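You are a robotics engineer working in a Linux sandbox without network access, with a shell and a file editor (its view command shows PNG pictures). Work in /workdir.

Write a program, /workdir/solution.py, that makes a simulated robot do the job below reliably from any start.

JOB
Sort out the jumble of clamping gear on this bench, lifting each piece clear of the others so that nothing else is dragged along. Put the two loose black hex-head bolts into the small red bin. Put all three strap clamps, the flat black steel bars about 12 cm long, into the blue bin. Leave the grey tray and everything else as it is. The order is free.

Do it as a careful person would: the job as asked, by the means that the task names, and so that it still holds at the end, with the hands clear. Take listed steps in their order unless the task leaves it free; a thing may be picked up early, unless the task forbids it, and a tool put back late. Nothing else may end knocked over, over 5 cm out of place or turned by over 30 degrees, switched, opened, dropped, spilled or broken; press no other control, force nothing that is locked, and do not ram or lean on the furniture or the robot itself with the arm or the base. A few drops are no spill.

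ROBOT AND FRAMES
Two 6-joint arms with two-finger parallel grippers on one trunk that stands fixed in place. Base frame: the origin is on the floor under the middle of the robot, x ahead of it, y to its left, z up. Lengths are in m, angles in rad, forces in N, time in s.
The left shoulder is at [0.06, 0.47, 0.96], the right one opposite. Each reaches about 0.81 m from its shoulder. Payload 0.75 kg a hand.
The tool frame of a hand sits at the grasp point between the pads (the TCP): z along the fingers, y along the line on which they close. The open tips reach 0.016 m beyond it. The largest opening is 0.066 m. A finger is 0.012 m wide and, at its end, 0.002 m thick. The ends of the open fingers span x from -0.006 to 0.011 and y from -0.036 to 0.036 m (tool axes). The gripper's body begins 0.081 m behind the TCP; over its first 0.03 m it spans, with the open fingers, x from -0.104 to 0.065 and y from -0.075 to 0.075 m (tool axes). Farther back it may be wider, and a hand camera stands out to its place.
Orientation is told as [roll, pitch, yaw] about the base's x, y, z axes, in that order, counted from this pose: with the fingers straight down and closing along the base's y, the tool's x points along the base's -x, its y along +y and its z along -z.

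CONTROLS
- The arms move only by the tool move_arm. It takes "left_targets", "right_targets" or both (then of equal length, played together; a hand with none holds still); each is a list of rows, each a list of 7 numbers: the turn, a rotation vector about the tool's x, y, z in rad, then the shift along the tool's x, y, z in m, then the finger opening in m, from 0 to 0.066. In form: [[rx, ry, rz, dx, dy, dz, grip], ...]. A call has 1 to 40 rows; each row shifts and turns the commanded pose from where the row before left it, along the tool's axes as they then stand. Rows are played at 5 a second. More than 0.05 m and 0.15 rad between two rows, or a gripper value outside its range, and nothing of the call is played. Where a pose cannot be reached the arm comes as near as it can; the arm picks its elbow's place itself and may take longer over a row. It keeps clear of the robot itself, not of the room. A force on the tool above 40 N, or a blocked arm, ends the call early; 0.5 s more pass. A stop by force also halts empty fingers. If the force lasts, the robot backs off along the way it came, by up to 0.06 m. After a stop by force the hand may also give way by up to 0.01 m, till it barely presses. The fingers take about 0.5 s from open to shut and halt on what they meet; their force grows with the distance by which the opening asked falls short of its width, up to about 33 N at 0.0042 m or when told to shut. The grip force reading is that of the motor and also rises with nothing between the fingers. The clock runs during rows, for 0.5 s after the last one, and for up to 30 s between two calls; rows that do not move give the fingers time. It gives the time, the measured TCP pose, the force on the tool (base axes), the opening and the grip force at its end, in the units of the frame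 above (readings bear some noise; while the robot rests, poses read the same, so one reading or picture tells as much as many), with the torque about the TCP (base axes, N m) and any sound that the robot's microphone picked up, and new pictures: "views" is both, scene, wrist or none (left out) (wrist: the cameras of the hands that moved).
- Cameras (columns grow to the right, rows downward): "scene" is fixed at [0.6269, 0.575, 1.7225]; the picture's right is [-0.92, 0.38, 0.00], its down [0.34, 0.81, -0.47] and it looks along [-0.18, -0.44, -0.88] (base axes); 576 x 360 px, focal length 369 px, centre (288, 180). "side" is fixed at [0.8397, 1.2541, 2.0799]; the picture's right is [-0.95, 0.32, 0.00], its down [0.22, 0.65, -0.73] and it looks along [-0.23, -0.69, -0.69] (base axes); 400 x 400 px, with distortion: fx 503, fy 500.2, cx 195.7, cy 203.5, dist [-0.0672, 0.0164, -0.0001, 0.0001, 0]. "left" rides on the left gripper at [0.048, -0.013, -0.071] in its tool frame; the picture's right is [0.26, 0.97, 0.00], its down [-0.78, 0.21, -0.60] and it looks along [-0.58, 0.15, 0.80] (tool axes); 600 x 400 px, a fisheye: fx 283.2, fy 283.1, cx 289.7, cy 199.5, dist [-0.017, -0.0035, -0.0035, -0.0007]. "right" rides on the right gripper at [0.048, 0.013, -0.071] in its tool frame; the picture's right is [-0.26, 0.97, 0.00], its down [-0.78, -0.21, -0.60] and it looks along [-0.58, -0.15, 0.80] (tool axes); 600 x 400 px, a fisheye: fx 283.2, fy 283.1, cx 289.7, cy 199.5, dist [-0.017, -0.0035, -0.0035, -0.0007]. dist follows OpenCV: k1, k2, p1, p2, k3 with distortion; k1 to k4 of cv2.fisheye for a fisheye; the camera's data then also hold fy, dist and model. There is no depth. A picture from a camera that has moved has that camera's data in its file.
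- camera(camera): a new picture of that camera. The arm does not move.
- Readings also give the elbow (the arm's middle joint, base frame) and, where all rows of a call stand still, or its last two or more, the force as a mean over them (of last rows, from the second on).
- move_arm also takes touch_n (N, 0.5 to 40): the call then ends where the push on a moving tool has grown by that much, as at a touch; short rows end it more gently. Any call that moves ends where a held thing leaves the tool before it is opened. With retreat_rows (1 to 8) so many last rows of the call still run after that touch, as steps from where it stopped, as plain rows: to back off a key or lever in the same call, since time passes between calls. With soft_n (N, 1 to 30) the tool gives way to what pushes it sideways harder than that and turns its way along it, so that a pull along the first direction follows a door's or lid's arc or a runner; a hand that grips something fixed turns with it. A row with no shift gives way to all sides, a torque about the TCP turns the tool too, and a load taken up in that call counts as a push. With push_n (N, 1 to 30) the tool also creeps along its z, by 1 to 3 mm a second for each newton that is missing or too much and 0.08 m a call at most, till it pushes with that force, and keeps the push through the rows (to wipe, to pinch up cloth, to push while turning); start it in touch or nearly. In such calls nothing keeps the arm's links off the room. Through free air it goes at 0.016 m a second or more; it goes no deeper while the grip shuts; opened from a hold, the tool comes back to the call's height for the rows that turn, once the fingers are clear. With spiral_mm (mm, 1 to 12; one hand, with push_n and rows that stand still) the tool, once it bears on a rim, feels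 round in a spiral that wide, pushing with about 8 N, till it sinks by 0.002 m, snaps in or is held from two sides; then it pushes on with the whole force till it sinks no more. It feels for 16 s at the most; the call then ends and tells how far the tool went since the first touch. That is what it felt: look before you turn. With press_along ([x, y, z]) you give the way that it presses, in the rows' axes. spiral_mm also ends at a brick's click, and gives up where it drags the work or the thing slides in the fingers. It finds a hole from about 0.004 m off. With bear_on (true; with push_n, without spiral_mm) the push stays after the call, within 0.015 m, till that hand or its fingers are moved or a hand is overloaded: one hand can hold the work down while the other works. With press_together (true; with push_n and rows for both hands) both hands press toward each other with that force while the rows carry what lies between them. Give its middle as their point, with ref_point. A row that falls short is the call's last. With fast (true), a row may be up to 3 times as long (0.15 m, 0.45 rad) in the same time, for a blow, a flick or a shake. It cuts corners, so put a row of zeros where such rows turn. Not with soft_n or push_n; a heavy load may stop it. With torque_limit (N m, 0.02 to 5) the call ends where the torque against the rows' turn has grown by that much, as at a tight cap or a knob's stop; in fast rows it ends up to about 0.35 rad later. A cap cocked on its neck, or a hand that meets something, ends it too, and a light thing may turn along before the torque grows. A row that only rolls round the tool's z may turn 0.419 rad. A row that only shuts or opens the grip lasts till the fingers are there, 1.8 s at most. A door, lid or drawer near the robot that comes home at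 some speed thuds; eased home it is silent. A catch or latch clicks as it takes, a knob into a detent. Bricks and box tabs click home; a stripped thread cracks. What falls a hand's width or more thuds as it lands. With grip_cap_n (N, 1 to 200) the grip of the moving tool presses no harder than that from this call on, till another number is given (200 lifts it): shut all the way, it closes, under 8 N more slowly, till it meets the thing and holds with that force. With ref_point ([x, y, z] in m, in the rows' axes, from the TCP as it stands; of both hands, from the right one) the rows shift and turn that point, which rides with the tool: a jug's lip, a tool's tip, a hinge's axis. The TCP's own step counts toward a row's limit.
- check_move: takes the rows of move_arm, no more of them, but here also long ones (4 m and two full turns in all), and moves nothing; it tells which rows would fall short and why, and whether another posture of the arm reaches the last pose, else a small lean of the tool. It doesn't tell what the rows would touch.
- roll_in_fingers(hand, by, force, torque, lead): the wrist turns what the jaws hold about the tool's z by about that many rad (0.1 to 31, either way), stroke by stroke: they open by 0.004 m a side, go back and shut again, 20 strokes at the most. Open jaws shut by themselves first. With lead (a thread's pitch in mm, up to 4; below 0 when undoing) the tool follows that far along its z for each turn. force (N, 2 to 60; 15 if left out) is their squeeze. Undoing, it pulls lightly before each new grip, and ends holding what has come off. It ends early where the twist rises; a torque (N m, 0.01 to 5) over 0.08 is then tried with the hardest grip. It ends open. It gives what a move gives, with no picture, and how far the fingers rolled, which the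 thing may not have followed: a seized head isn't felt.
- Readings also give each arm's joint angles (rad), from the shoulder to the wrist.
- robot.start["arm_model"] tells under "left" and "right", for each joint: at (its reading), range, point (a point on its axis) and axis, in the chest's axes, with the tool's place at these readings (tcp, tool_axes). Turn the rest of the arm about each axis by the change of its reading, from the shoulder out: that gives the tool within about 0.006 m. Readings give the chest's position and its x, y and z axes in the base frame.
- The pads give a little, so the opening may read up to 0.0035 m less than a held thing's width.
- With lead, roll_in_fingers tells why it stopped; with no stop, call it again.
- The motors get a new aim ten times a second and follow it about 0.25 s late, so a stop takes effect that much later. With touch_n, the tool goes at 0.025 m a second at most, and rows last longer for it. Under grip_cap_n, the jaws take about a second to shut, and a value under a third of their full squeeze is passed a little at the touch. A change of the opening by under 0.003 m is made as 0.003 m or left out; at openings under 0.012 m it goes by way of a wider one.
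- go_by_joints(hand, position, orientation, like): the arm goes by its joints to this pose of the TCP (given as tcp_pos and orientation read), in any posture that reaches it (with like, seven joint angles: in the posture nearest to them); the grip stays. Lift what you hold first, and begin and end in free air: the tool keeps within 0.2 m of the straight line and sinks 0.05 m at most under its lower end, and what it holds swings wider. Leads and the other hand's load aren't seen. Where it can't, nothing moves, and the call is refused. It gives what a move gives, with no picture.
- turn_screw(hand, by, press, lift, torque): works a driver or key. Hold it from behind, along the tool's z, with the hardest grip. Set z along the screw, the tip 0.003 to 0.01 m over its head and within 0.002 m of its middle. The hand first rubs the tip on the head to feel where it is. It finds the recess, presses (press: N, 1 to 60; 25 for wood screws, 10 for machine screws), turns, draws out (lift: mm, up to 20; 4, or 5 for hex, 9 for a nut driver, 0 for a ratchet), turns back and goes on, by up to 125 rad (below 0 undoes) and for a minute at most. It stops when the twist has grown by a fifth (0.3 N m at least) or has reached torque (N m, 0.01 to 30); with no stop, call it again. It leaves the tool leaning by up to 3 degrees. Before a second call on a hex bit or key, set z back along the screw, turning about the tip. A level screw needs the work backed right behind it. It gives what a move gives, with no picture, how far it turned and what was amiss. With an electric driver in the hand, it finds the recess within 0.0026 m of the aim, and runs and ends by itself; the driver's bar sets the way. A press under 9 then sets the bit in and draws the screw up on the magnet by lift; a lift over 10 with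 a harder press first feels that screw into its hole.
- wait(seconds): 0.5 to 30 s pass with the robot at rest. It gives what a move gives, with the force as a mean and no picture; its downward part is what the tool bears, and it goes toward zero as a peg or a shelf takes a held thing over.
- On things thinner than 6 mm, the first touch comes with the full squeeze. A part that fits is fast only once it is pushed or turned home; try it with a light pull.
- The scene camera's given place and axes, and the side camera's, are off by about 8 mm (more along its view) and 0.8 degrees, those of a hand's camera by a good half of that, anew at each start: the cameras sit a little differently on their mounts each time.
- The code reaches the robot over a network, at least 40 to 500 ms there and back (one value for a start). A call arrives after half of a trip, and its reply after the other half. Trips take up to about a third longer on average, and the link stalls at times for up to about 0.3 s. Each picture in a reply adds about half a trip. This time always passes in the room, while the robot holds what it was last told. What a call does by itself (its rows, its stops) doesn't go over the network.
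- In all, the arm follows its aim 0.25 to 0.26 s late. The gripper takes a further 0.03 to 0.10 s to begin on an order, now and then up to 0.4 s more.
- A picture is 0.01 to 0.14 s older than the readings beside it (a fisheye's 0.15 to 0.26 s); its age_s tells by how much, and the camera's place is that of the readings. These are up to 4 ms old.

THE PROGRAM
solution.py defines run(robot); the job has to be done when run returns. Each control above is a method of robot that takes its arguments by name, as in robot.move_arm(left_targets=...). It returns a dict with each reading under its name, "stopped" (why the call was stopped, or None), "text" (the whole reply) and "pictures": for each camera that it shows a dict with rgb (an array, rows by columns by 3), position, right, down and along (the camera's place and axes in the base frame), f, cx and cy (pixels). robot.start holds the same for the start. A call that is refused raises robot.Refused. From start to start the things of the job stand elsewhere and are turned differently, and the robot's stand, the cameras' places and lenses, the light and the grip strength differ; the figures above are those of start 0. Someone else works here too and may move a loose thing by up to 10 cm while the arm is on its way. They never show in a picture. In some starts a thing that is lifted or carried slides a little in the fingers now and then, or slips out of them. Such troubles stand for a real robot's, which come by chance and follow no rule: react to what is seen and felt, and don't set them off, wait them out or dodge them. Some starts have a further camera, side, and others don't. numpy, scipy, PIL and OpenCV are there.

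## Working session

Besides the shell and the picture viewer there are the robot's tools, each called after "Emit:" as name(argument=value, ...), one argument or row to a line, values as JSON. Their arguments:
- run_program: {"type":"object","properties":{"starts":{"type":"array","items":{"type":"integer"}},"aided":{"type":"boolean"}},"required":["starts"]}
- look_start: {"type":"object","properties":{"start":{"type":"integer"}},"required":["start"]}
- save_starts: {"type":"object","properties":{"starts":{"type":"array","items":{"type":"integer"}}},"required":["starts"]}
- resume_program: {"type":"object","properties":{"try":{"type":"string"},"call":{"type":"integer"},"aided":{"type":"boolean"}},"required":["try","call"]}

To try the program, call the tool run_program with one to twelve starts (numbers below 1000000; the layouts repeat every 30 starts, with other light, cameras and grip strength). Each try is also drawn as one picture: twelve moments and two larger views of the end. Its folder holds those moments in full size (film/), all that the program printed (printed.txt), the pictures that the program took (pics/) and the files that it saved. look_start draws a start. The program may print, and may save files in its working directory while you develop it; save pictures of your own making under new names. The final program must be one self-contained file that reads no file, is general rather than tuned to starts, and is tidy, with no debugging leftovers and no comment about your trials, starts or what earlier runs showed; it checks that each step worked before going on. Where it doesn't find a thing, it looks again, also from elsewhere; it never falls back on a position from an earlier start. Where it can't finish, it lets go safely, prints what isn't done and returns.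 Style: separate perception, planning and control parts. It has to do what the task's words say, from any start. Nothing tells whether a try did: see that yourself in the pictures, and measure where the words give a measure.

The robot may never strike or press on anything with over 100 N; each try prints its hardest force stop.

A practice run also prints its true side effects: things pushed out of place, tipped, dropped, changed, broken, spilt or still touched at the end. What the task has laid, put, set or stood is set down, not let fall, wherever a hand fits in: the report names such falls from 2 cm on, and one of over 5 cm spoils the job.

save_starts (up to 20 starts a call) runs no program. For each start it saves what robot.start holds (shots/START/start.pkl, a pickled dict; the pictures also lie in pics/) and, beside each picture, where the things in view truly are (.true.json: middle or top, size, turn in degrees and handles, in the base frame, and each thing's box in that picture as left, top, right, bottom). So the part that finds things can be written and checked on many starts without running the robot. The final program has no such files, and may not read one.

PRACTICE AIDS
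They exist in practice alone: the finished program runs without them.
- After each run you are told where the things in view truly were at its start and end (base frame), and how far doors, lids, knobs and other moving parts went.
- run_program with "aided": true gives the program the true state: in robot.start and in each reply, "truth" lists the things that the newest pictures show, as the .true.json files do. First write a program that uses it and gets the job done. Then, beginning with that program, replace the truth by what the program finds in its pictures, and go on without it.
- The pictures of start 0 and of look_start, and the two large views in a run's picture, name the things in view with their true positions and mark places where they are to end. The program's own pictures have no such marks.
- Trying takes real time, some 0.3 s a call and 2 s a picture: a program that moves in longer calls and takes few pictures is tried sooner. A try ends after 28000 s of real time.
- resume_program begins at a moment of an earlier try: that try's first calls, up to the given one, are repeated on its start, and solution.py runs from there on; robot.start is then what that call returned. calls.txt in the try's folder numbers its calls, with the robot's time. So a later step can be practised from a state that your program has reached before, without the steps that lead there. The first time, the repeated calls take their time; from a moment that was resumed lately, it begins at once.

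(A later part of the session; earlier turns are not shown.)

```bash
cd /workdir; cat dev/f3.sh; cat dev/build.sh; cat dev/logw.py; diff -r dev/src_017 src | head -300
```

```text
#!/bin/bash
# f3.sh mode starts... : harness on two cores
cd /workdir; dev/build.sh dev/sol.py; cd dev; export OMP_NUM_THREADS=1; m=$1; shift
echo "$@" | xargs -n1 -P2 python3 fake.py $m 2>&1 | sort -n -s -k1,1
#!/bin/bash
# build.sh OUT [extra files]
cd /workdir; out=$1; shift
python3 - "$out" "$@" <<'P'
import sys,glob
parts=[open(f).read().strip('\n') for f in sorted(glob.glob('src/*.py'))+sys.argv[2:]]
open(sys.argv[1],'w').write('\n\n\n'.join(parts)+'\n')
P
import pickle,time,traceback
LOG=[]; CALLS=[]; OUT=open('out.txt','w'); JOB=[]
def P(*a): print(*a,file=OUT,flush=True)
I=lambda v:(np.asarray(v)*1e3).round().astype(int)
class Tap:
    def __init__(s,r): s.r=r; s.start=r.start; s.Refused=r.Refused; CALLS.append(('start',None,r.start)); s.truth=r.start.get('truth')
    def camera(s,**k): x=s.r.camera(**k); CALLS.append(('camera',k,x)); s.truth=x.get('truth'); return x
    def move_arm(s,**k): x=s.r.move_arm(**k); CALLS.append(('move',k,x)); return x
_f=Hand.follow
def follow(s,path,pace=BRISK,may_touch=False):
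    q0=s.joints
    try: m=_f(s,path,pace,may_touch)
    except Setback as e: P('  STOP',len(CALLS)-1,e,s.joints.round(2),'dq',I(path[-1]-q0)); raise
    P('   ',s.side[0],'c%d t%.0f'%(len(CALLS)-1,s.t),'q',I(s.joints[:3]),'e',I(s.joints-path[-1]),'mm',I(m),'F',s.F,'w',s.width); return m
Hand.follow=follow
_t=Hand.take_readings
def tr(s,r): _t(s,r); s.F=round(np.linalg.norm(r[s.side+'_contact_force'])); s.t=r['t']
Hand.take_readings=tr
def short(sc,t): return (t.name[:4] if t in sc.fixtures else t.name[0]+str(sc.pieces.index(t)))
def where(p): return '%s %d'%(I(p[:3,3]),np.degrees(np.arctan2(p[1,0],p[0,0])))+('' if p[2,2]>.99 else ' z%s'%p[2,:3].round(2))
_l=Worker.look
def look(s):
    h=s.hand; sc=s.scene; before=h.load and h.load.pose; t0=time.time(); prior=[t.pose for t in sc.fixtures+sc.pieces]; cov=sc.estimate.covariance.copy(); off=s.camera.offset; last=s.camera.reading
    _l(s); v=s.camera.view
    P('  look',len(LOG),'c%d'%(len(CALLS)-1),I(h.pose[:3,3]),I(s.arm.offset),' '.join('%s:%.2f'%(short(sc,t),x) for t in sc.known() for x in [sc.support(t,v)] if x<1),'%.1fs'%(time.time()-t0))
    LOG.append(dict(call=len(CALLS)-1,pose=h.pose,mount=s.camera.mount,width=h.width,reading=h.reading,side=h.side,load=h.load and (h.load.piece.name,h.load.pose),load0=before,things=[(t.name,t.pose) for t in sc.known()],prior=prior,cov=cov,off=off,last=last))
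Worker.look=look
def wrap(cls,name,show):
    f=getattr(cls,name)
    def g(s,*a,**k):
        m=show(s,*a,**k)
        if m is not None: P(name.upper(),m)
        try: return f(s,*a,**k)
        except Setback as e:
            if cls is Job: P('SETBACK',e)
            raise
    setattr(cls,name,g)
for n in ('survey','unload','seek','pick','recover','withdraw'): wrap(Job,n,lambda s,*a:None)
wrap(Scene,'lose',lambda s,t:short(s,t))
wrap(Scene,'place',lambda s,t,p:None if getattr(s,'quiet',0) else short(s,t)+' '+where(p))
wrap(Worker,'take',lambda s,p,g:'%s %s cost %.1f %s lean %s'%(short(s.scene,p),where(p.pose),g.cost,I([g.opening,g.depth,g.ease_out]),(p.pose@g.pose)[2,:2].round(2)))
wrap(Worker,'deliver',lambda s,t,n:t.name)
wrap(Worker,'face',lambda s,sp,e:I(sp.mean(0)))
_ff=Scene.find_fixtures
def ff(s):
    s.quiet=1; t0=time.time(); _ff(s); s.quiet=0; P('FIXTURES',[t.pose is not None and where(t.pose) for t in s.fixtures],'%.0fs'%(time.time()-t0))
Scene.find_fixtures=ff
_c=Search.candidates
def cand(s,spots,*a):
    f=_c(s,spots,*a)
    if not getattr(JOB[0].scene,'quiet',0): P('      cand',len(s.views),'; '.join('%.2f %s'%(a,where(p)) for a,p in f[:4]))
    return f
Search.candidates=cand
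_pc=plan_carry
def plan_carry(arm,start,load,*a,**k):
    r=_pc(arm,start,load,*a,**k)
    if JOB[0].active.hand.load: P('      carry',r and '%.1f to %s'%(r[0],where(arm.tool_pose(r[2][-1])@load.pose)))
    return r
def run(robot):
    t0=time.time()
    try: JOB.append(Job(Tap(robot))); (main(JOB[0]) if 'main' in globals() else JOB[0].run())
    except Exception as e: P(traceback.format_exc()); print(traceback.format_exc()[-300:])
    finally: P('END %.0fs real %.0fs cpu'%(time.time()-t0,time.process_time())); pickle.dump((LOG,CALLS),open('log.pkl','wb'))
diff -r dev/src_017/60_arm.py src/60_arm.py
6a7
> EASY_ELBOW = 0.55  # a load is carried with that much bend, where the hand can make up for it
53,54c54,55
<     def tool_pose(self, joints):
<         swivel, upper, elbow = np.moveaxis(joints, -1, 0)[:3]
---
>     def wrist_place(self, swivel, upper, elbow):
>         """Where the wrist is, seen from the shoulder."""
55a57,59
>         return (about(2, swivel) @ links)[..., 2]
> 
>     def tool_pose(self, joints):
57,58c61,62
<         position = self.shoulder + (about(2, swivel) @ links + self.hand * axes)[..., 2]
<         return nudged(make_pose(position, axes), self.offset)
---
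>         wrist = self.shoulder + self.wrist_place(*np.moveaxis(joints, -1, 0)[:3])
>         return nudged(make_pose(wrist + self.hand * axes[..., 2], axes), self.offset)
97a102,116
>     def with_elbow(self, joints, least):
>         """The same tool position with the elbow's bend kept above least; the hand swings aside."""
>         swivel, upper, elbow = np.moveaxis(joints, -1, 0)[:3]
>         bent, axes = np.maximum(elbow, least), self.tool_axes(joints)
>         tool = self.wrist_place(swivel, upper, elbow) + self.hand * axes[..., 2]
>         x, y, z = np.moveaxis(tool, -1, 0)
>         reach, _, height = np.moveaxis(self.wrist_place(0.0, upper, bent), -1, 0)
>         cosine = ((reach ** 2 + x ** 2 + y ** 2 + (z - height) ** 2 - self.hand ** 2)
>                   / (2 * reach * np.hypot(x, y)))
>         bearing = np.arctan2(y, x)
>         swivel = bearing + np.copysign(np.arccos(cosine.clip(-1, 1)), swivel - bearing)
>         swing = np.cross(axes[..., 2], unit(tool - self.wrist_place(swivel, upper, bent)))
>         swing = unit(swing) * np.arcsin(np.linalg.norm(swing, axis=-1, keepdims=True).clip(0, 1))
>         return self.with_wrist(swivel, upper, bent, turn(swing) @ axes)
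> 
102c121
<         slope = np.maximum(np.arccos(np.clip(wanted, -1, 1)), upper + np.minimum(elbow, 0.47))
---
>         slope = np.maximum(np.arccos(np.clip(wanted, -1, 1)), upper + np.minimum(elbow, EASY_ELBOW))
diff -r dev/src_017/65_plan.py src/65_plan.py
260,262c260,262
<         free = (inner[way] - size[0]) / 2 - 0.006
<         for lane, along, flip in itertools.product(
<                 range(count), np.linspace(-free, free, 1 + 2 * round(free / 0.025)), (0, np.pi)):
---
>         free = (inner[way] - size[0]) / 2 - 0.011
>         alongs = np.linspace(0, free, 1 + round(free / 0.025))
>         for lane, along, flip in itertools.product(range(count), {*alongs, *-alongs}, (0, np.pi)):
286c286
<     for _ in range(3):
---
>     for _ in range(5):
289a290
>         ways = arm.with_elbow(ways, np.minimum(ways[..., -1:, ELBOW], EASY_ELBOW))
302,308c303,310
<     ends = arm.tool_pose(ways[:, -1])
<     lying = ends @ load.pose @ inverse(load.lie)
<     fall, change = lying[:, 2, 3] + corners[:, 2].min() - floor, np.abs(ways[:, 0] - start).sum(-1)
<     costs = (arm.strain(ways).max(-1) + (fall / 0.012) ** 2 + 12 * (1 - lying[:, 2, 2]) + low_body_cost(ends)
<              + np.tile(WAY_KINDS @ (0, 2, 9), len(lanes)) + 0.05 * change ** 2
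<              + 60 * np.ptp(np.minimum(ways[:, :-1, ELBOW], STRETCHED), axis=1) * np.tile(WAY_KINDS[:, 2] > 0, len(lanes)))
<     costs[np.ptp(ways, axis=1).max(-1) > 1.0] = np.inf
---
>     poses, kinds = arm.tool_pose(ways), np.tile(WAY_KINDS, (len(lanes), 1))
>     lying = poses[:, -1] @ load.pose @ inverse(load.lie)
>     fall = lying[:, 2, 3] + corners[:, 2].min() - floor
>     change, swing = np.abs(ways[:, 0] - start).sum(-1), np.ptp(ways, axis=1).max(-1)
>     stretching = np.ptp(np.minimum(ways[:, :-1, ELBOW], STRETCHED), axis=1) * (kinds[:, 2] > 0)
>     costs = ((arm.strain(ways) + low_body_cost(poses)).max(-1) + (fall / 0.012) ** 2
>              + 12 * (1 - lying[:, 2, 2]) + kinds @ (0, 2, 9) + 0.05 * change ** 2 + 60 * stretching
>              + np.where(swing < 1.0, swing ** 2, np.inf))
diff -r dev/src_017/80_worker.py src/80_worker.py
131c131
<         if hand.follow(way[1:-1], GENTLE)[2] > 0.02 or self.feel_down(self.arm.tool_pose(way[-1])) > 0.025:
---
>         if hand.follow(way[:-1], GENTLE)[2] > 0.02 or self.feel_down(self.arm.tool_pose(way[-1])) > 0.025:
```

```bash
cd /workdir; cat src/00_head.py src/10_geometry.py src/20_models.py src/30_view.py
```

```text
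"""Sorts strap clamps and bolts from a tray into their bins."""
import copy
import itertools

import cv2
import numpy as np
from scipy.ndimage import minimum_filter1d
from scipy.spatial import ConvexHull
from scipy.spatial.transform import Rotation
# --------------------------------------------------------------------------------------
# Geometry
# --------------------------------------------------------------------------------------

UP = np.array([0.0, 0.0, 1.0])
FINGERS_DOWN = np.diag([-1.0, 1.0, -1.0])
OVERHEAD, PIECE, CONTAINER = range(3)  # ranks of things, as they cover each other from above


def unit(v):
    return v / (np.linalg.norm(v, axis=-1, keepdims=True) + 1e-12)


def turn(vectors):
    vectors = np.asarray(vectors, float)
    return Rotation.from_rotvec(vectors.reshape(-1, 3)).as_matrix().reshape(vectors.shape + (3,))


def about(axis, angles):
    """Turns about the x, y or z axis, given by its number."""
    axes, i, j = np.zeros(np.shape(angles) + (3, 3)), (axis + 1) % 3, (axis + 2) % 3
    axes[..., axis, axis] = 1.0
    axes[..., i, i] = axes[..., j, j] = np.cos(angles)
    axes[..., j, i], axes[..., i, j] = np.sin(angles), -np.sin(angles)
    return axes


def turn_vector(matrix):
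    return Rotation.from_matrix(matrix).as_rotvec()


def make_pose(position=(0.0, 0.0, 0.0), axes=np.eye(3)):
    """A 4 x 4 pose, or a stack of them."""
    position = np.asarray(position, float)
    pose = np.zeros(np.broadcast_shapes(position.shape[:-1], np.shape(axes)[:-2]) + (4, 4))
    pose[..., :3, :3], pose[..., :3, 3], pose[..., 3, 3] = axes, position, 1.0
    return pose


def inverse(pose):
    return np.linalg.inv(pose)


def carry(pose, points):
    """Points of a frame, told in the frame in which its pose (or stack of poses) is given."""
    return points @ np.swapaxes(pose[..., :3, :3], -1, -2) + pose[..., None, :3, 3]


def lowest(poses, points):
    return (poses[..., 2, :3] @ points.T).min(-1) + poses[..., 2, 3]


def nudged(pose, twist):
    """The pose shifted by twist[:3] and turned about its own origin by twist[3:]."""
    twist = np.asarray(twist, float)
    return make_pose(pose[..., :3, 3] + twist[..., :3], turn(twist[..., 3:]) @ pose[..., :3, :3])


def shifted(pose, shift):
    return make_pose(pose[..., :3, 3] + shift, pose[..., :3, :3])


def twist_between(a, b):
    return np.r_[b[:3, 3] - a[:3, 3], turn_vector(b[:3, :3] @ a[:3, :3].T)]


def gap_between(a, b):
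    """Distance and angle from one pose to another."""
    twist = twist_between(a, b)
    return np.linalg.norm(twist[:3]), np.linalg.norm(twist[3:])


def within(a, b, distance, angle):
    return bool(np.less(gap_between(a, b), (distance, angle)).all())


def box(xs, ys, zs):
    return np.array(list(itertools.product(xs, ys, zs)), float)


class Solid:
    """A convex body."""

    def __init__(self, corners):
        self.corners = np.asarray(corners, float)
        self.hull = ConvexHull(self.corners)
        planes = np.unique(self.hull.equations.round(6), axis=0)
        self.normals, self.offsets = planes[:, :3], planes[:, 3]

    def distance(self, points):
        """How far points lie outside at least; below zero inside."""
        return (self.normals @ points.T + self.offsets[:, None]).max(0)

    def hides(self, eye, points, grown=0.0):
        """Whether the body lies between the eye and each of the points."""
        height = self.normals @ eye + self.offsets - grown
        slope = (points - eye) @ self.normals.T
        cross = -height / np.where(np.abs(slope) < 1e-9, 1e-9, slope)
        enter = np.where(slope <= -1e-9, cross, 0.0).max(-1)
        leave = np.where(slope > -1e-9, cross, 1.0).min(-1)
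        return np.maximum(enter, 0.0) < np.minimum(leave, 1.0)

    def edges(self):
        """Each edge's two ends and the normals of its two faces."""
        hull = self.hull
        for i, others in enumerate(hull.neighbors):
            for k, j in enumerate(others):
                n, m = hull.equations[i, :3], hull.equations[j, :3]
                if j > i and n @ m < 0.9999:
                    a, b = self.corners[np.delete(hull.simplices[i], k)]
                    yield a, b, n, m


class Shape:
    """Convex solids, with points along the edges by which the shape is seen.

    An edge with the same normal for both faces is a line drawn on that face.
    tint names the measure of colour that is higher on the shape than around it, if any is.
    core holds points well inside its outline, and lies the attitudes in which it can rest.
    A hand has to stay out of the shape's bulk, and likes to keep its margin from it.
    """

    def __init__(self, solids, spacing, tint=None, edges=None):
        self.solids, self.tint = [Solid(s) for s in solids], tint
        if edges is None:
            edges = [edge for solid in self.solids for edge in solid.edges()]
        rows = []
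        for a, b, n, m in edges:
            a, b = np.asarray(a, float), np.asarray(b, float)
            if np.cross(n, m) @ (b - a) < 0:
                n, m = m, n
            count = max(1, round(np.linalg.norm(b - a) / spacing))
            rows += [[a + (b - a) * (i + 0.5) / count, unit(b - a), n, m] for i in range(count)]
        self.points, self.tangents, *self.faces = np.array(rows, float).transpose(1, 0, 2)
        likeness = (self.faces[0] * self.faces[1]).sum(1)
        self.sharp = (likeness < 0.4) | (likeness > 0.9999)
        self.lengthwise = np.abs(self.tangents[:, 0]) > 0.8
        self.corners = np.vstack([solid.corners for solid in self.solids] or [self.points])
        self.low, self.high = self.corners.min(0), self.corners.max(0)
        self.ends = np.array([self.low, self.high]) * (1, 0, 0)
        self.envelope, self.radius = Solid(self.corners), np.abs(self.corners[:, 0]).max()
        self.polarity, self.play = np.ones(len(self.points)), 0.0005
        self.bulk, self.margin = self, 0.008
        self.lies, self.core = np.eye(4)[None], self.corners
        self.rank, self.step, self.yaw_range = OVERHEAD, 0.03, (0, 2 * np.pi)

    def distance(self, points, most):
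        """How far points lie outside the shape, up to `most`."""
        near = np.abs(points - (self.low + self.high) / 2) < (self.high - self.low) / 2 + most
        near = near[..., 0] & near[..., 1] & near[..., 2]
        distances, close = np.full(near.shape, most), points[near]
        distances[near] = np.min([solid.distance(close) for solid in self.solids], 0, initial=most)
        return distances
# --------------------------------------------------------------------------------------
# Shapes of the things and of the hand
# --------------------------------------------------------------------------------------

BENCH_TOP = 0.776
WALL = 0.0034  # from a bin's outline to its inner face
LIP = 0.0038  # how far its rim stands out
FLOOR = 0.0035
FULL_OPENING = 0.066
GRIP_POINT = np.array([0.003, 0.0, 0.009])  # the middle of the pads, in the tool's frame


def prism(profile, ys):
    """The corners of a profile in the x-z plane, drawn out along y."""
    return [(x, y, z) for x, z in profile for y in ys]


def ring(radius, count, phase=0.0):
    angles = phase + np.arange(count) * 2 * np.pi / count
    return radius * np.c_[np.cos(angles), np.sin(angles)]


def rectangle(half_x, half_y):
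    """Each side's two ends and its outward normal, at height zero."""
    corners = np.array([(1, -1, 0), (1, 1, 0), (-1, 1, 0), (-1, -1, 0)]) * [half_x, half_y, 0]
    return [(a, b, unit(a + b)) for a, b in zip(corners, np.roll(corners, -1, 0))]


def bin_shape(length, width, height, tint):
    """An open box, with its origin under the middle of its floor."""
    x, y, top = length / 2, width / 2, height * UP
    solids, edges = [box((-x + WALL, x - WALL), (-y + WALL, y - WALL), (-0.002, 0.001))], []
    for (a, b, out), (c, d, _), (e, f, _) in zip(
            *(rectangle(x - inset, y - inset) for inset in (-LIP, WALL, 0.001))):
        solids.append([c, d, e, f] + [corner + top for corner in (a, b, c, d)])
        back = unit(a - b)
        edges += [(a + top, b + top, UP, out), (c + top, d + top, UP, UP), (e, f, out, -UP),
                  (e, e + top, out, back), (c + FLOOR * UP, d + FLOOR * UP, -out, -out)]
    shape = Shape(solids, length / 22, tint, edges)
    shape.half, shape.height = np.array([x, y]), height
    shape.rank, shape.step, shape.yaw_range = CONTAINER, 0.008 + length / 20, (0, np.pi)
    shape.core = box((-0.88, 0.88), (-0.85, 0.85), (0.15, 0.9)) * (x, y, height)
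    return shape


def beam_shape():
    """A tapping arm's white beam, along x, with its origin on the bench under its free end."""
    def column(*levels):
        return [(x - 0.6, y, z) for radius, z in levels for x, y in ring(radius, 12)]

    def body(part):
        return [(x, side * y, z) for x, y, top in part for side in (-1, 1) for z in (0.249, top)]

    stations = [(-0.646, 0.012, 0.364), (-0.633, 0.033, 0.364), (-0.612, 0.046, 0.364),
                (-0.535, 0.046, 0.398), (-0.17, 0.046, 0.398), (-0.135, 0.043, 0.372),
                (-0.04, 0.04, 0.372), (-0.014, 0.028, 0.372), (-0.003, 0.01, 0.372)]
    solids = [body(stations[:6]), body(stations[5:]), column((0.07, 0.0), (0.07, 0.012)),
              column((0.041, 0.012), (0.028, 0.09)), column((0.021, 0.09), (0.021, 0.215))]
    edges = [(a, b, n, m) for corners in solids for a, b, n, m in Solid(corners).edges()
             if not (a[0] == b[0] == stations[5][0] or 0 < a[2] == b[2] < 0.24)]
    face = np.array([0.0, -1.0, 0.0])
    screen = prism([(-0.536, 0.293), (-0.332, 0.293), (-0.332, 0.396), (-0.536, 0.396)], [-0.048])
    edges += [(a, b, face, face) for a, b in zip(screen, np.roll(screen, -1, 0))]
    shape = Shape(solids, 0.02, "light", edges)
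    shape.polarity, shape.play = np.digitize(shape.points[:, 2], (0.09, 0.24)) - 1, 0.002
    shape.core = box(np.linspace(-0.61, -0.05, 9), [0.0], [0.275])
    shape.yaw_range = (0.5 * np.pi, 1.5 * np.pi)  # its column stands at the back
    keep_out = [(x * 1.02 + 0.007, side * (y + 0.007), z)
                for x, y, _ in stations for side in (-1, 1) for z in (0.242, 0.8)]
    shape.bulk, shape.margin = Shape([column((0.05, 0.0), (0.04, 0.24)), keep_out], 0.1), 0.027
    return shape


def piece_shape(solids, spacing, attitudes):
    shape = Shape(solids, spacing, "steel")
    heights = FLOOR - 0.0005 - (attitudes[:, 2] @ shape.corners.T).min(1)
    shape.rank, shape.step = PIECE, spacing + 0.002
    shape.lies = make_pose(np.outer(heights, UP), attitudes)
    return shape


def clamp_shape():
    """A strap clamp standing on its straight edge, nose along x, about its centre of mass."""
    profile = np.array([(-0.062, 0.0), (0.062, 0.0), (0.062, 0.0222), (0.0335, 0.0338),
                        (-0.0195, 0.0396), (-0.062, 0.034)]) - (-0.0025, 0.0175)
    attitudes = about(0, np.array([0.0, 0.5, -0.5]) * np.pi)
    shape = piece_shape([prism(profile, (-0.0095, 0.0095))], 0.005, attitudes)
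    shape.core = box(np.linspace(-0.05, 0.055, 4), [0.0], (-0.009, 0.006))
    shape.waist, shape.heavy = box([0.0], (-0.01, 0.01), (-0.0175, 0.0203)), True
    return shape


def bolt_shape():
    """A hex-head bolt pointing along x, about its centre of mass."""
    head = [(x, y, z) for x in (-0.023, -0.013) for y, z in ring(0.0134, 6)]
    shank = [(x, y, z) for x in (-0.0135, 0.037) for y, z in ring(0.0075, 10)]
    shape = piece_shape([head, shank], 0.004, about(1, np.array([0.08, -np.pi / 2])))
    shape.core = np.vstack([box(np.linspace(-0.008, 0.032, 4), [0], [0]), box([-0.018], (-0.008, 0.008), [0])])
    shape.waist, shape.heavy = box((-0.027, 0.037), (-0.0075, 0.0075), (-0.005, 0.005)), False
    return shape


def finger_shape(opening):
    """Both fingers in the tool's frame, as the hand's camera sees them."""
    solids, edges = [], []
    for side in (-1, 1):
        def at(*points):
            return (np.array(points) * 1e-3 + (0, opening / 2, 0)) * (1, side, 1)

        tip_top, tip_low, tip_back = (8.3, 0.1, 15.7), (-1.2, -0.3, 14.8), (7.8, 1.6, 17.1)
        knee, knee_back, heel = (18.4, 6.1, -38.6), (19, 24.8, -38), (-24.5, 6.2, -49.9)
        window = (2, 1.7, -2.2)
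        face = (0, -side, -0.1)
        edges += [(*at(tip_top, tip_low), face, (0, 0, 1)),
                  (*at(tip_low, heel), face, (-1, 0, 0.3)),
                  (*at(tip_back, knee_back), (1, 0, 0), (0, side, 0.4)),
                  (*at(tip_top, knee), face, face),
                  (*at(window, (10.6, 6.1, -45.5)), face, face),
                  (*at(window, (-17.2, 6.9, -56.3)), face, face)]
        shoulder = [(19, -39), (27, -47), (28, -55), (24, -62), (-28, -62), (-26, -50)]
        solids += [at(tip_top, tip_low, tip_back, knee, knee_back, heel, (-24, 28, -50)),
                   at(*prism(shoulder, (6, 31))),
                   at(*box((-28, 23), (7, 40), (-62, -90)))]
    return Shape(solids, 0.003, "dark", edges)


def hand_shape():
    """The rail, both cameras and the wrist, in the tool's frame."""
    spare_camera = [(-0.04, -0.115), (-0.102, -0.095), (-0.112, -0.117), (-0.075, -0.135), (-0.04, -0.13)]
    return Shape([box((-0.04, 0.02), (-0.06, 0.06), (-0.081, -0.125)),
                  prism(spare_camera, (-0.022, 0.022)),
                  prism([(0.039, -0.077), (0.055, -0.066), (0.065, -0.081), (0.049, -0.093)], (-0.024, 0.024)),
                  box((-0.03, 0.03), (-0.035, 0.035), (-0.125, -0.225))], 0.011)


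HAND, FINGER = hand_shape(), Shape([solid.corners for solid in finger_shape(0.0).solids[3:]], 0.009)
BEAM, CLAMP, BOLT = beam_shape(), clamp_shape(), bolt_shape()
SECOND_BEAM = make_pose((0.636, 0.266, 0.0), about(2, -0.165))  # the bench bears a pair of them
TRAY = bin_shape(0.252, 0.182, 0.035, "grey")
RED_BIN = bin_shape(0.132, 0.102, 0.060, "red")
BLUE_BIN = bin_shape(0.212, 0.157, 0.072, "blue")
# --------------------------------------------------------------------------------------
# Perception: pictures and edges
# --------------------------------------------------------------------------------------

DIRECTIONS = 12
FISHEYE_RADIUS = 298
END_ON = 0.94  # an edge that points at the eye more than this tells nothing


def sample(image, pixels):
    """The image's values at an array of (column, row) places."""
    flat = np.clip(pixels.reshape(-1, 2), -1e4, 1e4).astype(np.float32)
    padded = np.concatenate([flat, np.zeros((1024 - len(flat) % 1024, 2), np.float32)])
    values = cv2.remap(image, padded.reshape(-1, 1024, 2), None, cv2.INTER_LINEAR,
                       borderMode=cv2.BORDER_REPLICATE)
    values = values.reshape(len(padded), *image.shape[2:])[:len(flat)]
    return values.reshape(pixels.shape[:-1] + image.shape[2:])


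def colour_layers(rgb):
    """Brightness, blueness and redness as logarithms, so that contrast ignores exposure."""
    r, g, b = cv2.split(cv2.GaussianBlur(np.asarray(rgb, np.float32), (0, 0), 0.7) + 12)
    colour = np.dstack([np.log(2 * b / (r + g)), np.log(2 * r / (g + b))]) * 0.7
    return np.dstack([np.log((r + g + b) / 3), cv2.GaussianBlur(colour, (0, 0), 0.7)])


def tints_of(layers):
    """Measures of colour by which things stand out. Black steel is dark, or brown where lit."""
    brightness, blueness, redness = cv2.split(layers)
    coolness = cv2.GaussianBlur(blueness - redness, (0, 0), 1.2)
    return {"light": brightness, "dark": -brightness, "blue": 1.4 * blueness, "red": 1.4 * redness,
            "cool": coolness, "steel": -brightness - 5 * np.minimum(np.abs(coolness + 0.27), 0.38)}


def grain_of(layers, area):
    """For each pixel, the slope of the layers that mere noise gives."""
    level = np.exp(cv2.blur(layers[..., 0], (5, 5)))
    slopes = cv2.blur(np.gradient(layers, axis=1), (1, 3))
    return np.percentile((np.linalg.norm(slopes, axis=2) * level)[area], 35) / level


def edge_distances(layers, grain, blur):
    """For each direction, how many pixels it is to an edge whose normal lies that way."""
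    smooth = cv2.GaussianBlur(layers, (0, 0), blur)
    dx, dy = (cv2.Sobel(smooth, cv2.CV_32F, i, 1 - i) / 8 for i in (1, 0))
    strongest, gain = (dx ** 2 + dy ** 2).argmax(2)[..., None], 100 / np.maximum(grain, 0.01)
    dx, dy = (np.take_along_axis(d, strongest, 2)[..., 0] * gain for d in (dx, dy))
    edges = cv2.Canny(dx.astype(np.int16), dy.astype(np.int16), 130, 300, L2gradient=True) > 0
    way, maps = np.arctan2(dy, dx) / np.pi * DIRECTIONS, []
    for k in range(DIRECTIONS):
        off = np.abs((way - k + DIRECTIONS / 2) % DIRECTIONS - DIRECTIONS / 2)
        blank = ~(edges & (off < 1.1))
        maps.append(cv2.distanceTransform(blank.astype(np.uint8), cv2.DIST_L2, 3))
    return np.minimum(maps, 100.0)


class View:
    """One picture and its lens. Points are given in the camera's frame."""

    def __init__(self, picture):
        self.rgb = np.asarray(picture["rgb"], np.uint8)
        axes = np.array([picture["right"], picture["down"], picture["along"]], float).T
        self.given_pose = make_pose(picture["position"], Rotation.from_matrix(axes).as_matrix())
        self.pose = self.given_pose
        self.focal = np.array([picture["f"], picture.get("fy", picture["f"])])
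        self.centre = np.array([picture["cx"], picture["cy"]])
        self.fisheye = picture.get("model") == "fisheye"
        self.dist = np.asarray(picture.get("dist", np.zeros(5)), float)
        rows, columns = self.rgb.shape[:2]
        self.grid = np.dstack(np.meshgrid(np.arange(columns), np.arange(rows)))
        self.lens_area = np.zeros((rows, columns), bool)
        self.lens_area[3:-3, 3:-3] = True
        if self.fisheye:
            self.lens_area &= np.linalg.norm(self.grid - self.centre, axis=2) < FISHEYE_RADIUS
        self.clear = self.lens_area
        self.layers = colour_layers(self.rgb)
        self.grain = grain_of(self.layers, self.lens_area)
        self.edge_distances = edge_distances(self.layers, self.grain, 0.9 if self.fisheye else 0.4)
        self.tints = tints_of(self.layers)

    def pixels(self, points):
        k = self.dist
        if self.fisheye:
            off_axis = np.hypot(points[..., :1], points[..., 1:2]) + 1e-12
            angle = np.minimum(np.arctan2(off_axis, points[..., 2:]), 1.4)
            s = angle ** 2
            bent = angle * (1 + s * (k[0] + s * (k[1] + s * (k[2] + s * k[3]))))
            return points[..., :2] * (bent / off_axis) * self.focal + self.centre
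        plane = points[..., :2] / np.maximum(points[..., 2:], 1e-3)
        s = np.minimum((plane ** 2).sum(-1, keepdims=True), 1.0)
        return plane * (1 + s * (k[0] + s * (k[1] + s * k[4]))) * self.focal + self.centre

    def cells(self, pixels):
        rows, columns = self.clear.shape
        return (np.clip(pixels[..., 1] + 0.5, 0, rows - 1).astype(int),
                np.clip(pixels[..., 0] + 0.5, 0, columns - 1).astype(int))

    def shows(self, pixels):
        return self.clear[self.cells(pixels)]

    def cover(self, solids, pose, margin=0):
        """The pixels that solids cover, their pose being given in the camera's frame."""
        mask = np.zeros(self.clear.shape, np.uint8)
        steps = np.linspace(0, 1, 8, endpoint=False)[:, None]
        for solid in solids:
            faces = carry(pose, solid.corners)[solid.hull.simplices][:, :, None]
            rims = self.pixels(faces + (np.roll(faces, -1, 1) - faces) * steps)
            for rim in np.clip(rims, -3000, 3000).round().astype(np.int32):
                cv2.fillPoly(mask, [rim.reshape(-1, 2)], 1)
        disc = cv2.getStructuringElement(cv2.MORPH_ELLIPSE, (2 * margin + 1,) * 2)
        return cv2.dilate(mask, disc) > 0

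    def without(self, things):
        """The same view with the pixels of some things left out."""
        view = copy.copy(self)
        for thing in things:
            pose = inverse(self.pose) @ thing.pose
            view.clear = view.clear & ~self.cover(thing.shape.solids, pose, 2)
        return view

    def lines(self, points, tangents):
        """The pixels of edge points, and the edges' normals there."""
        pixels = self.pixels(points)
        return pixels, unit(self.pixels(points + 1e-3 * tangents) - pixels)[..., ::-1] * (-1, 1)

    def edge_gaps(self, pixels, normals):
        """How far it is from each pixel to an edge with that normal, and whether it is in view."""
        way = np.round(np.arctan2(normals[..., 1], normals[..., 0]) / np.pi * DIRECTIONS)
        cells = self.cells(pixels)
        return self.edge_distances[(way.astype(int) % DIRECTIONS, *cells)], self.clear[cells]


class Outline:
    """The edge points of a shape that a view shows, given what stands in the way."""

    def __init__(self, view, shape, pose, others=()):
        self.view, self.tint, self.play = view, shape.tint, shape.play
        eye = view.pose[:3, 3]
        sight = unit(shape.points - carry(inverse(pose), eye[None]))
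        slants = [(face * sight).sum(1) for face in shape.faces]
        first, second = slants[0] < 0, slants[1] < 0
        border = first != second
        kept = border | (shape.sharp & (np.maximum(*slants) < -0.12))
        kept &= np.abs((shape.tangents * sight).sum(1)) < END_ON
        points, facing = carry(pose, shape.points), kept.sum()
        kept &= view.shows(view.pixels(carry(inverse(view.pose), points)))
        for other, at, grown in [(shape, pose, -7e-4)] + [(o.shape, o.pose, 1e-3) for o in others]:
            index = np.flatnonzero(kept)
            local = carry(inverse(at), np.vstack([eye, points[index]]))
            for solid in other.solids:
                kept[index[solid.hides(local[0], local[1:], grown)]] = False
        self.points, self.border, self.lengthwise = points[kept], border[kept], shape.lengthwise[kept]
        self.tinted = self.border & (shape.polarity[kept] > 0)
        self.share_in_view = kept.sum() / max(facing, 1)
        self.tangents = shape.tangents[kept] @ pose[:3, :3].T
        outward = (shape.faces[0] + shape.faces[1])[kept] @ pose[:3, :3].T
        across = unit(np.cross(self.tangents, self.points - eye))
        self.across = across * np.where((across * outward).sum(1, keepdims=True) < 0, -1, 1)

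    def match(self, reach):
        """Pairs each point with an edge of the picture some `reach` pixels from it at most."""
        view = self.view
        to_camera = inverse(view.pose)
        here, ahead, beside = (view.pixels(carry(to_camera, self.points + 1e-4 * step))
                               for step in (0.0, self.tangents, self.across))
        along = unit(ahead - here)
        normal = along[:, ::-1] * [1, -1]
        scale = ((beside - here) * normal).sum(1) / 1e-4
        normal *= np.sign(scale)[:, None]
        self.pixels, self.normal, self.scale = here, normal, np.abs(scale) + 1e-9

        steps = np.arange(-int(2.5 * reach) - 3, int(2.5 * reach) + 4)
        places = (here[:, None, None] + normal[:, None, None] * steps[:, None, None]
                  + along[:, None, None] * np.array([-1.5, 0, 1.5])[:, None])
        profile = sample(view.layers, places).mean(2)
        strength = np.linalg.norm(profile[:, :-2] - profile[:, 2:], axis=2) / 2
        left, mid, right = strength[:, :-2], strength[:, 1:-1], strength[:, 2:]
        faint = np.maximum(sample(view.grain, here)[:, None] * 3, 0.012)
        peak = (mid >= left) & (mid > right) & (mid > faint)
        quality = peak * mid / (mid + 0.04)
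        if self.tint in view.tints:
            tint = sample(view.tints[self.tint], places).mean(2)
            expected = tint[:, 1:-3] - tint[:, 3:-1] > 0.5 * mid
            quality *= np.where(expected | ~self.tinted[:, None], 1.0, 0.3)
        offsets = steps[2:-2] + peak * 0.5 * (right - left) / np.maximum(2 * mid - left - right, 1e-9)
        best = np.arange(len(here)), (quality * np.exp(-0.5 * (offsets / reach) ** 2)).argmax(1)
        self.offsets, self.quality = offsets[best], quality[best]
        self.weights = (self.quality / (1 + (self.offsets / reach) ** 2) ** 2
                        / ((0.8 * reach / self.scale) ** 2 + 0.001 ** 2))
        return self

    def equations(self, origin):
        """How each point crosses its edge as the shape is nudged about origin."""
        return np.hstack([self.across, np.cross(self.points - origin, self.across)])

    def hits(self):
        """For each point, from 0 to 1, how well the picture bears it out."""
        near = np.exp(-0.5 * (self.offsets / (0.9 + self.play * self.scale)) ** 2)
        return near * np.minimum(self.quality / 0.45, 1.0)


def support(outlines, unseen):
    """From 0 to 1, how well pictures bear a shape out. Its sides and its ends count alike."""
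    hits, lengthwise, border = np.hstack([(o.hits(), o.lengthwise, o.border) for o in outlines])
    weights = np.array([lengthwise, 1 - lengthwise]) * (0.4 + 0.6 * border)
    return np.mean((weights @ hits + 3 * unseen) / (weights.sum(1) + 3))


def fit_pose(views, shape, pose, spread, others=(), reaches=(5, 3, 2, 1.5, 1.5)):
    """Pulls one shape onto the pictures' edges; spread is its doubt in the six ways to move."""
    start = pose
    stiffness = np.diag(np.asarray(spread, float) ** -2)
    for reach in reaches:
        firmness, pull = stiffness, -stiffness @ twist_between(start, pose)
        for view in views:
            outline = Outline(view, shape, pose, others).match(reach)
            rows = outline.equations(pose[:3, 3])
            weighted = rows.T * outline.weights
            firmness = firmness + weighted @ rows
            pull += weighted @ (outline.offsets / outline.scale)
        pose = nudged(pose, np.linalg.solve(firmness, pull))
    return pose
```

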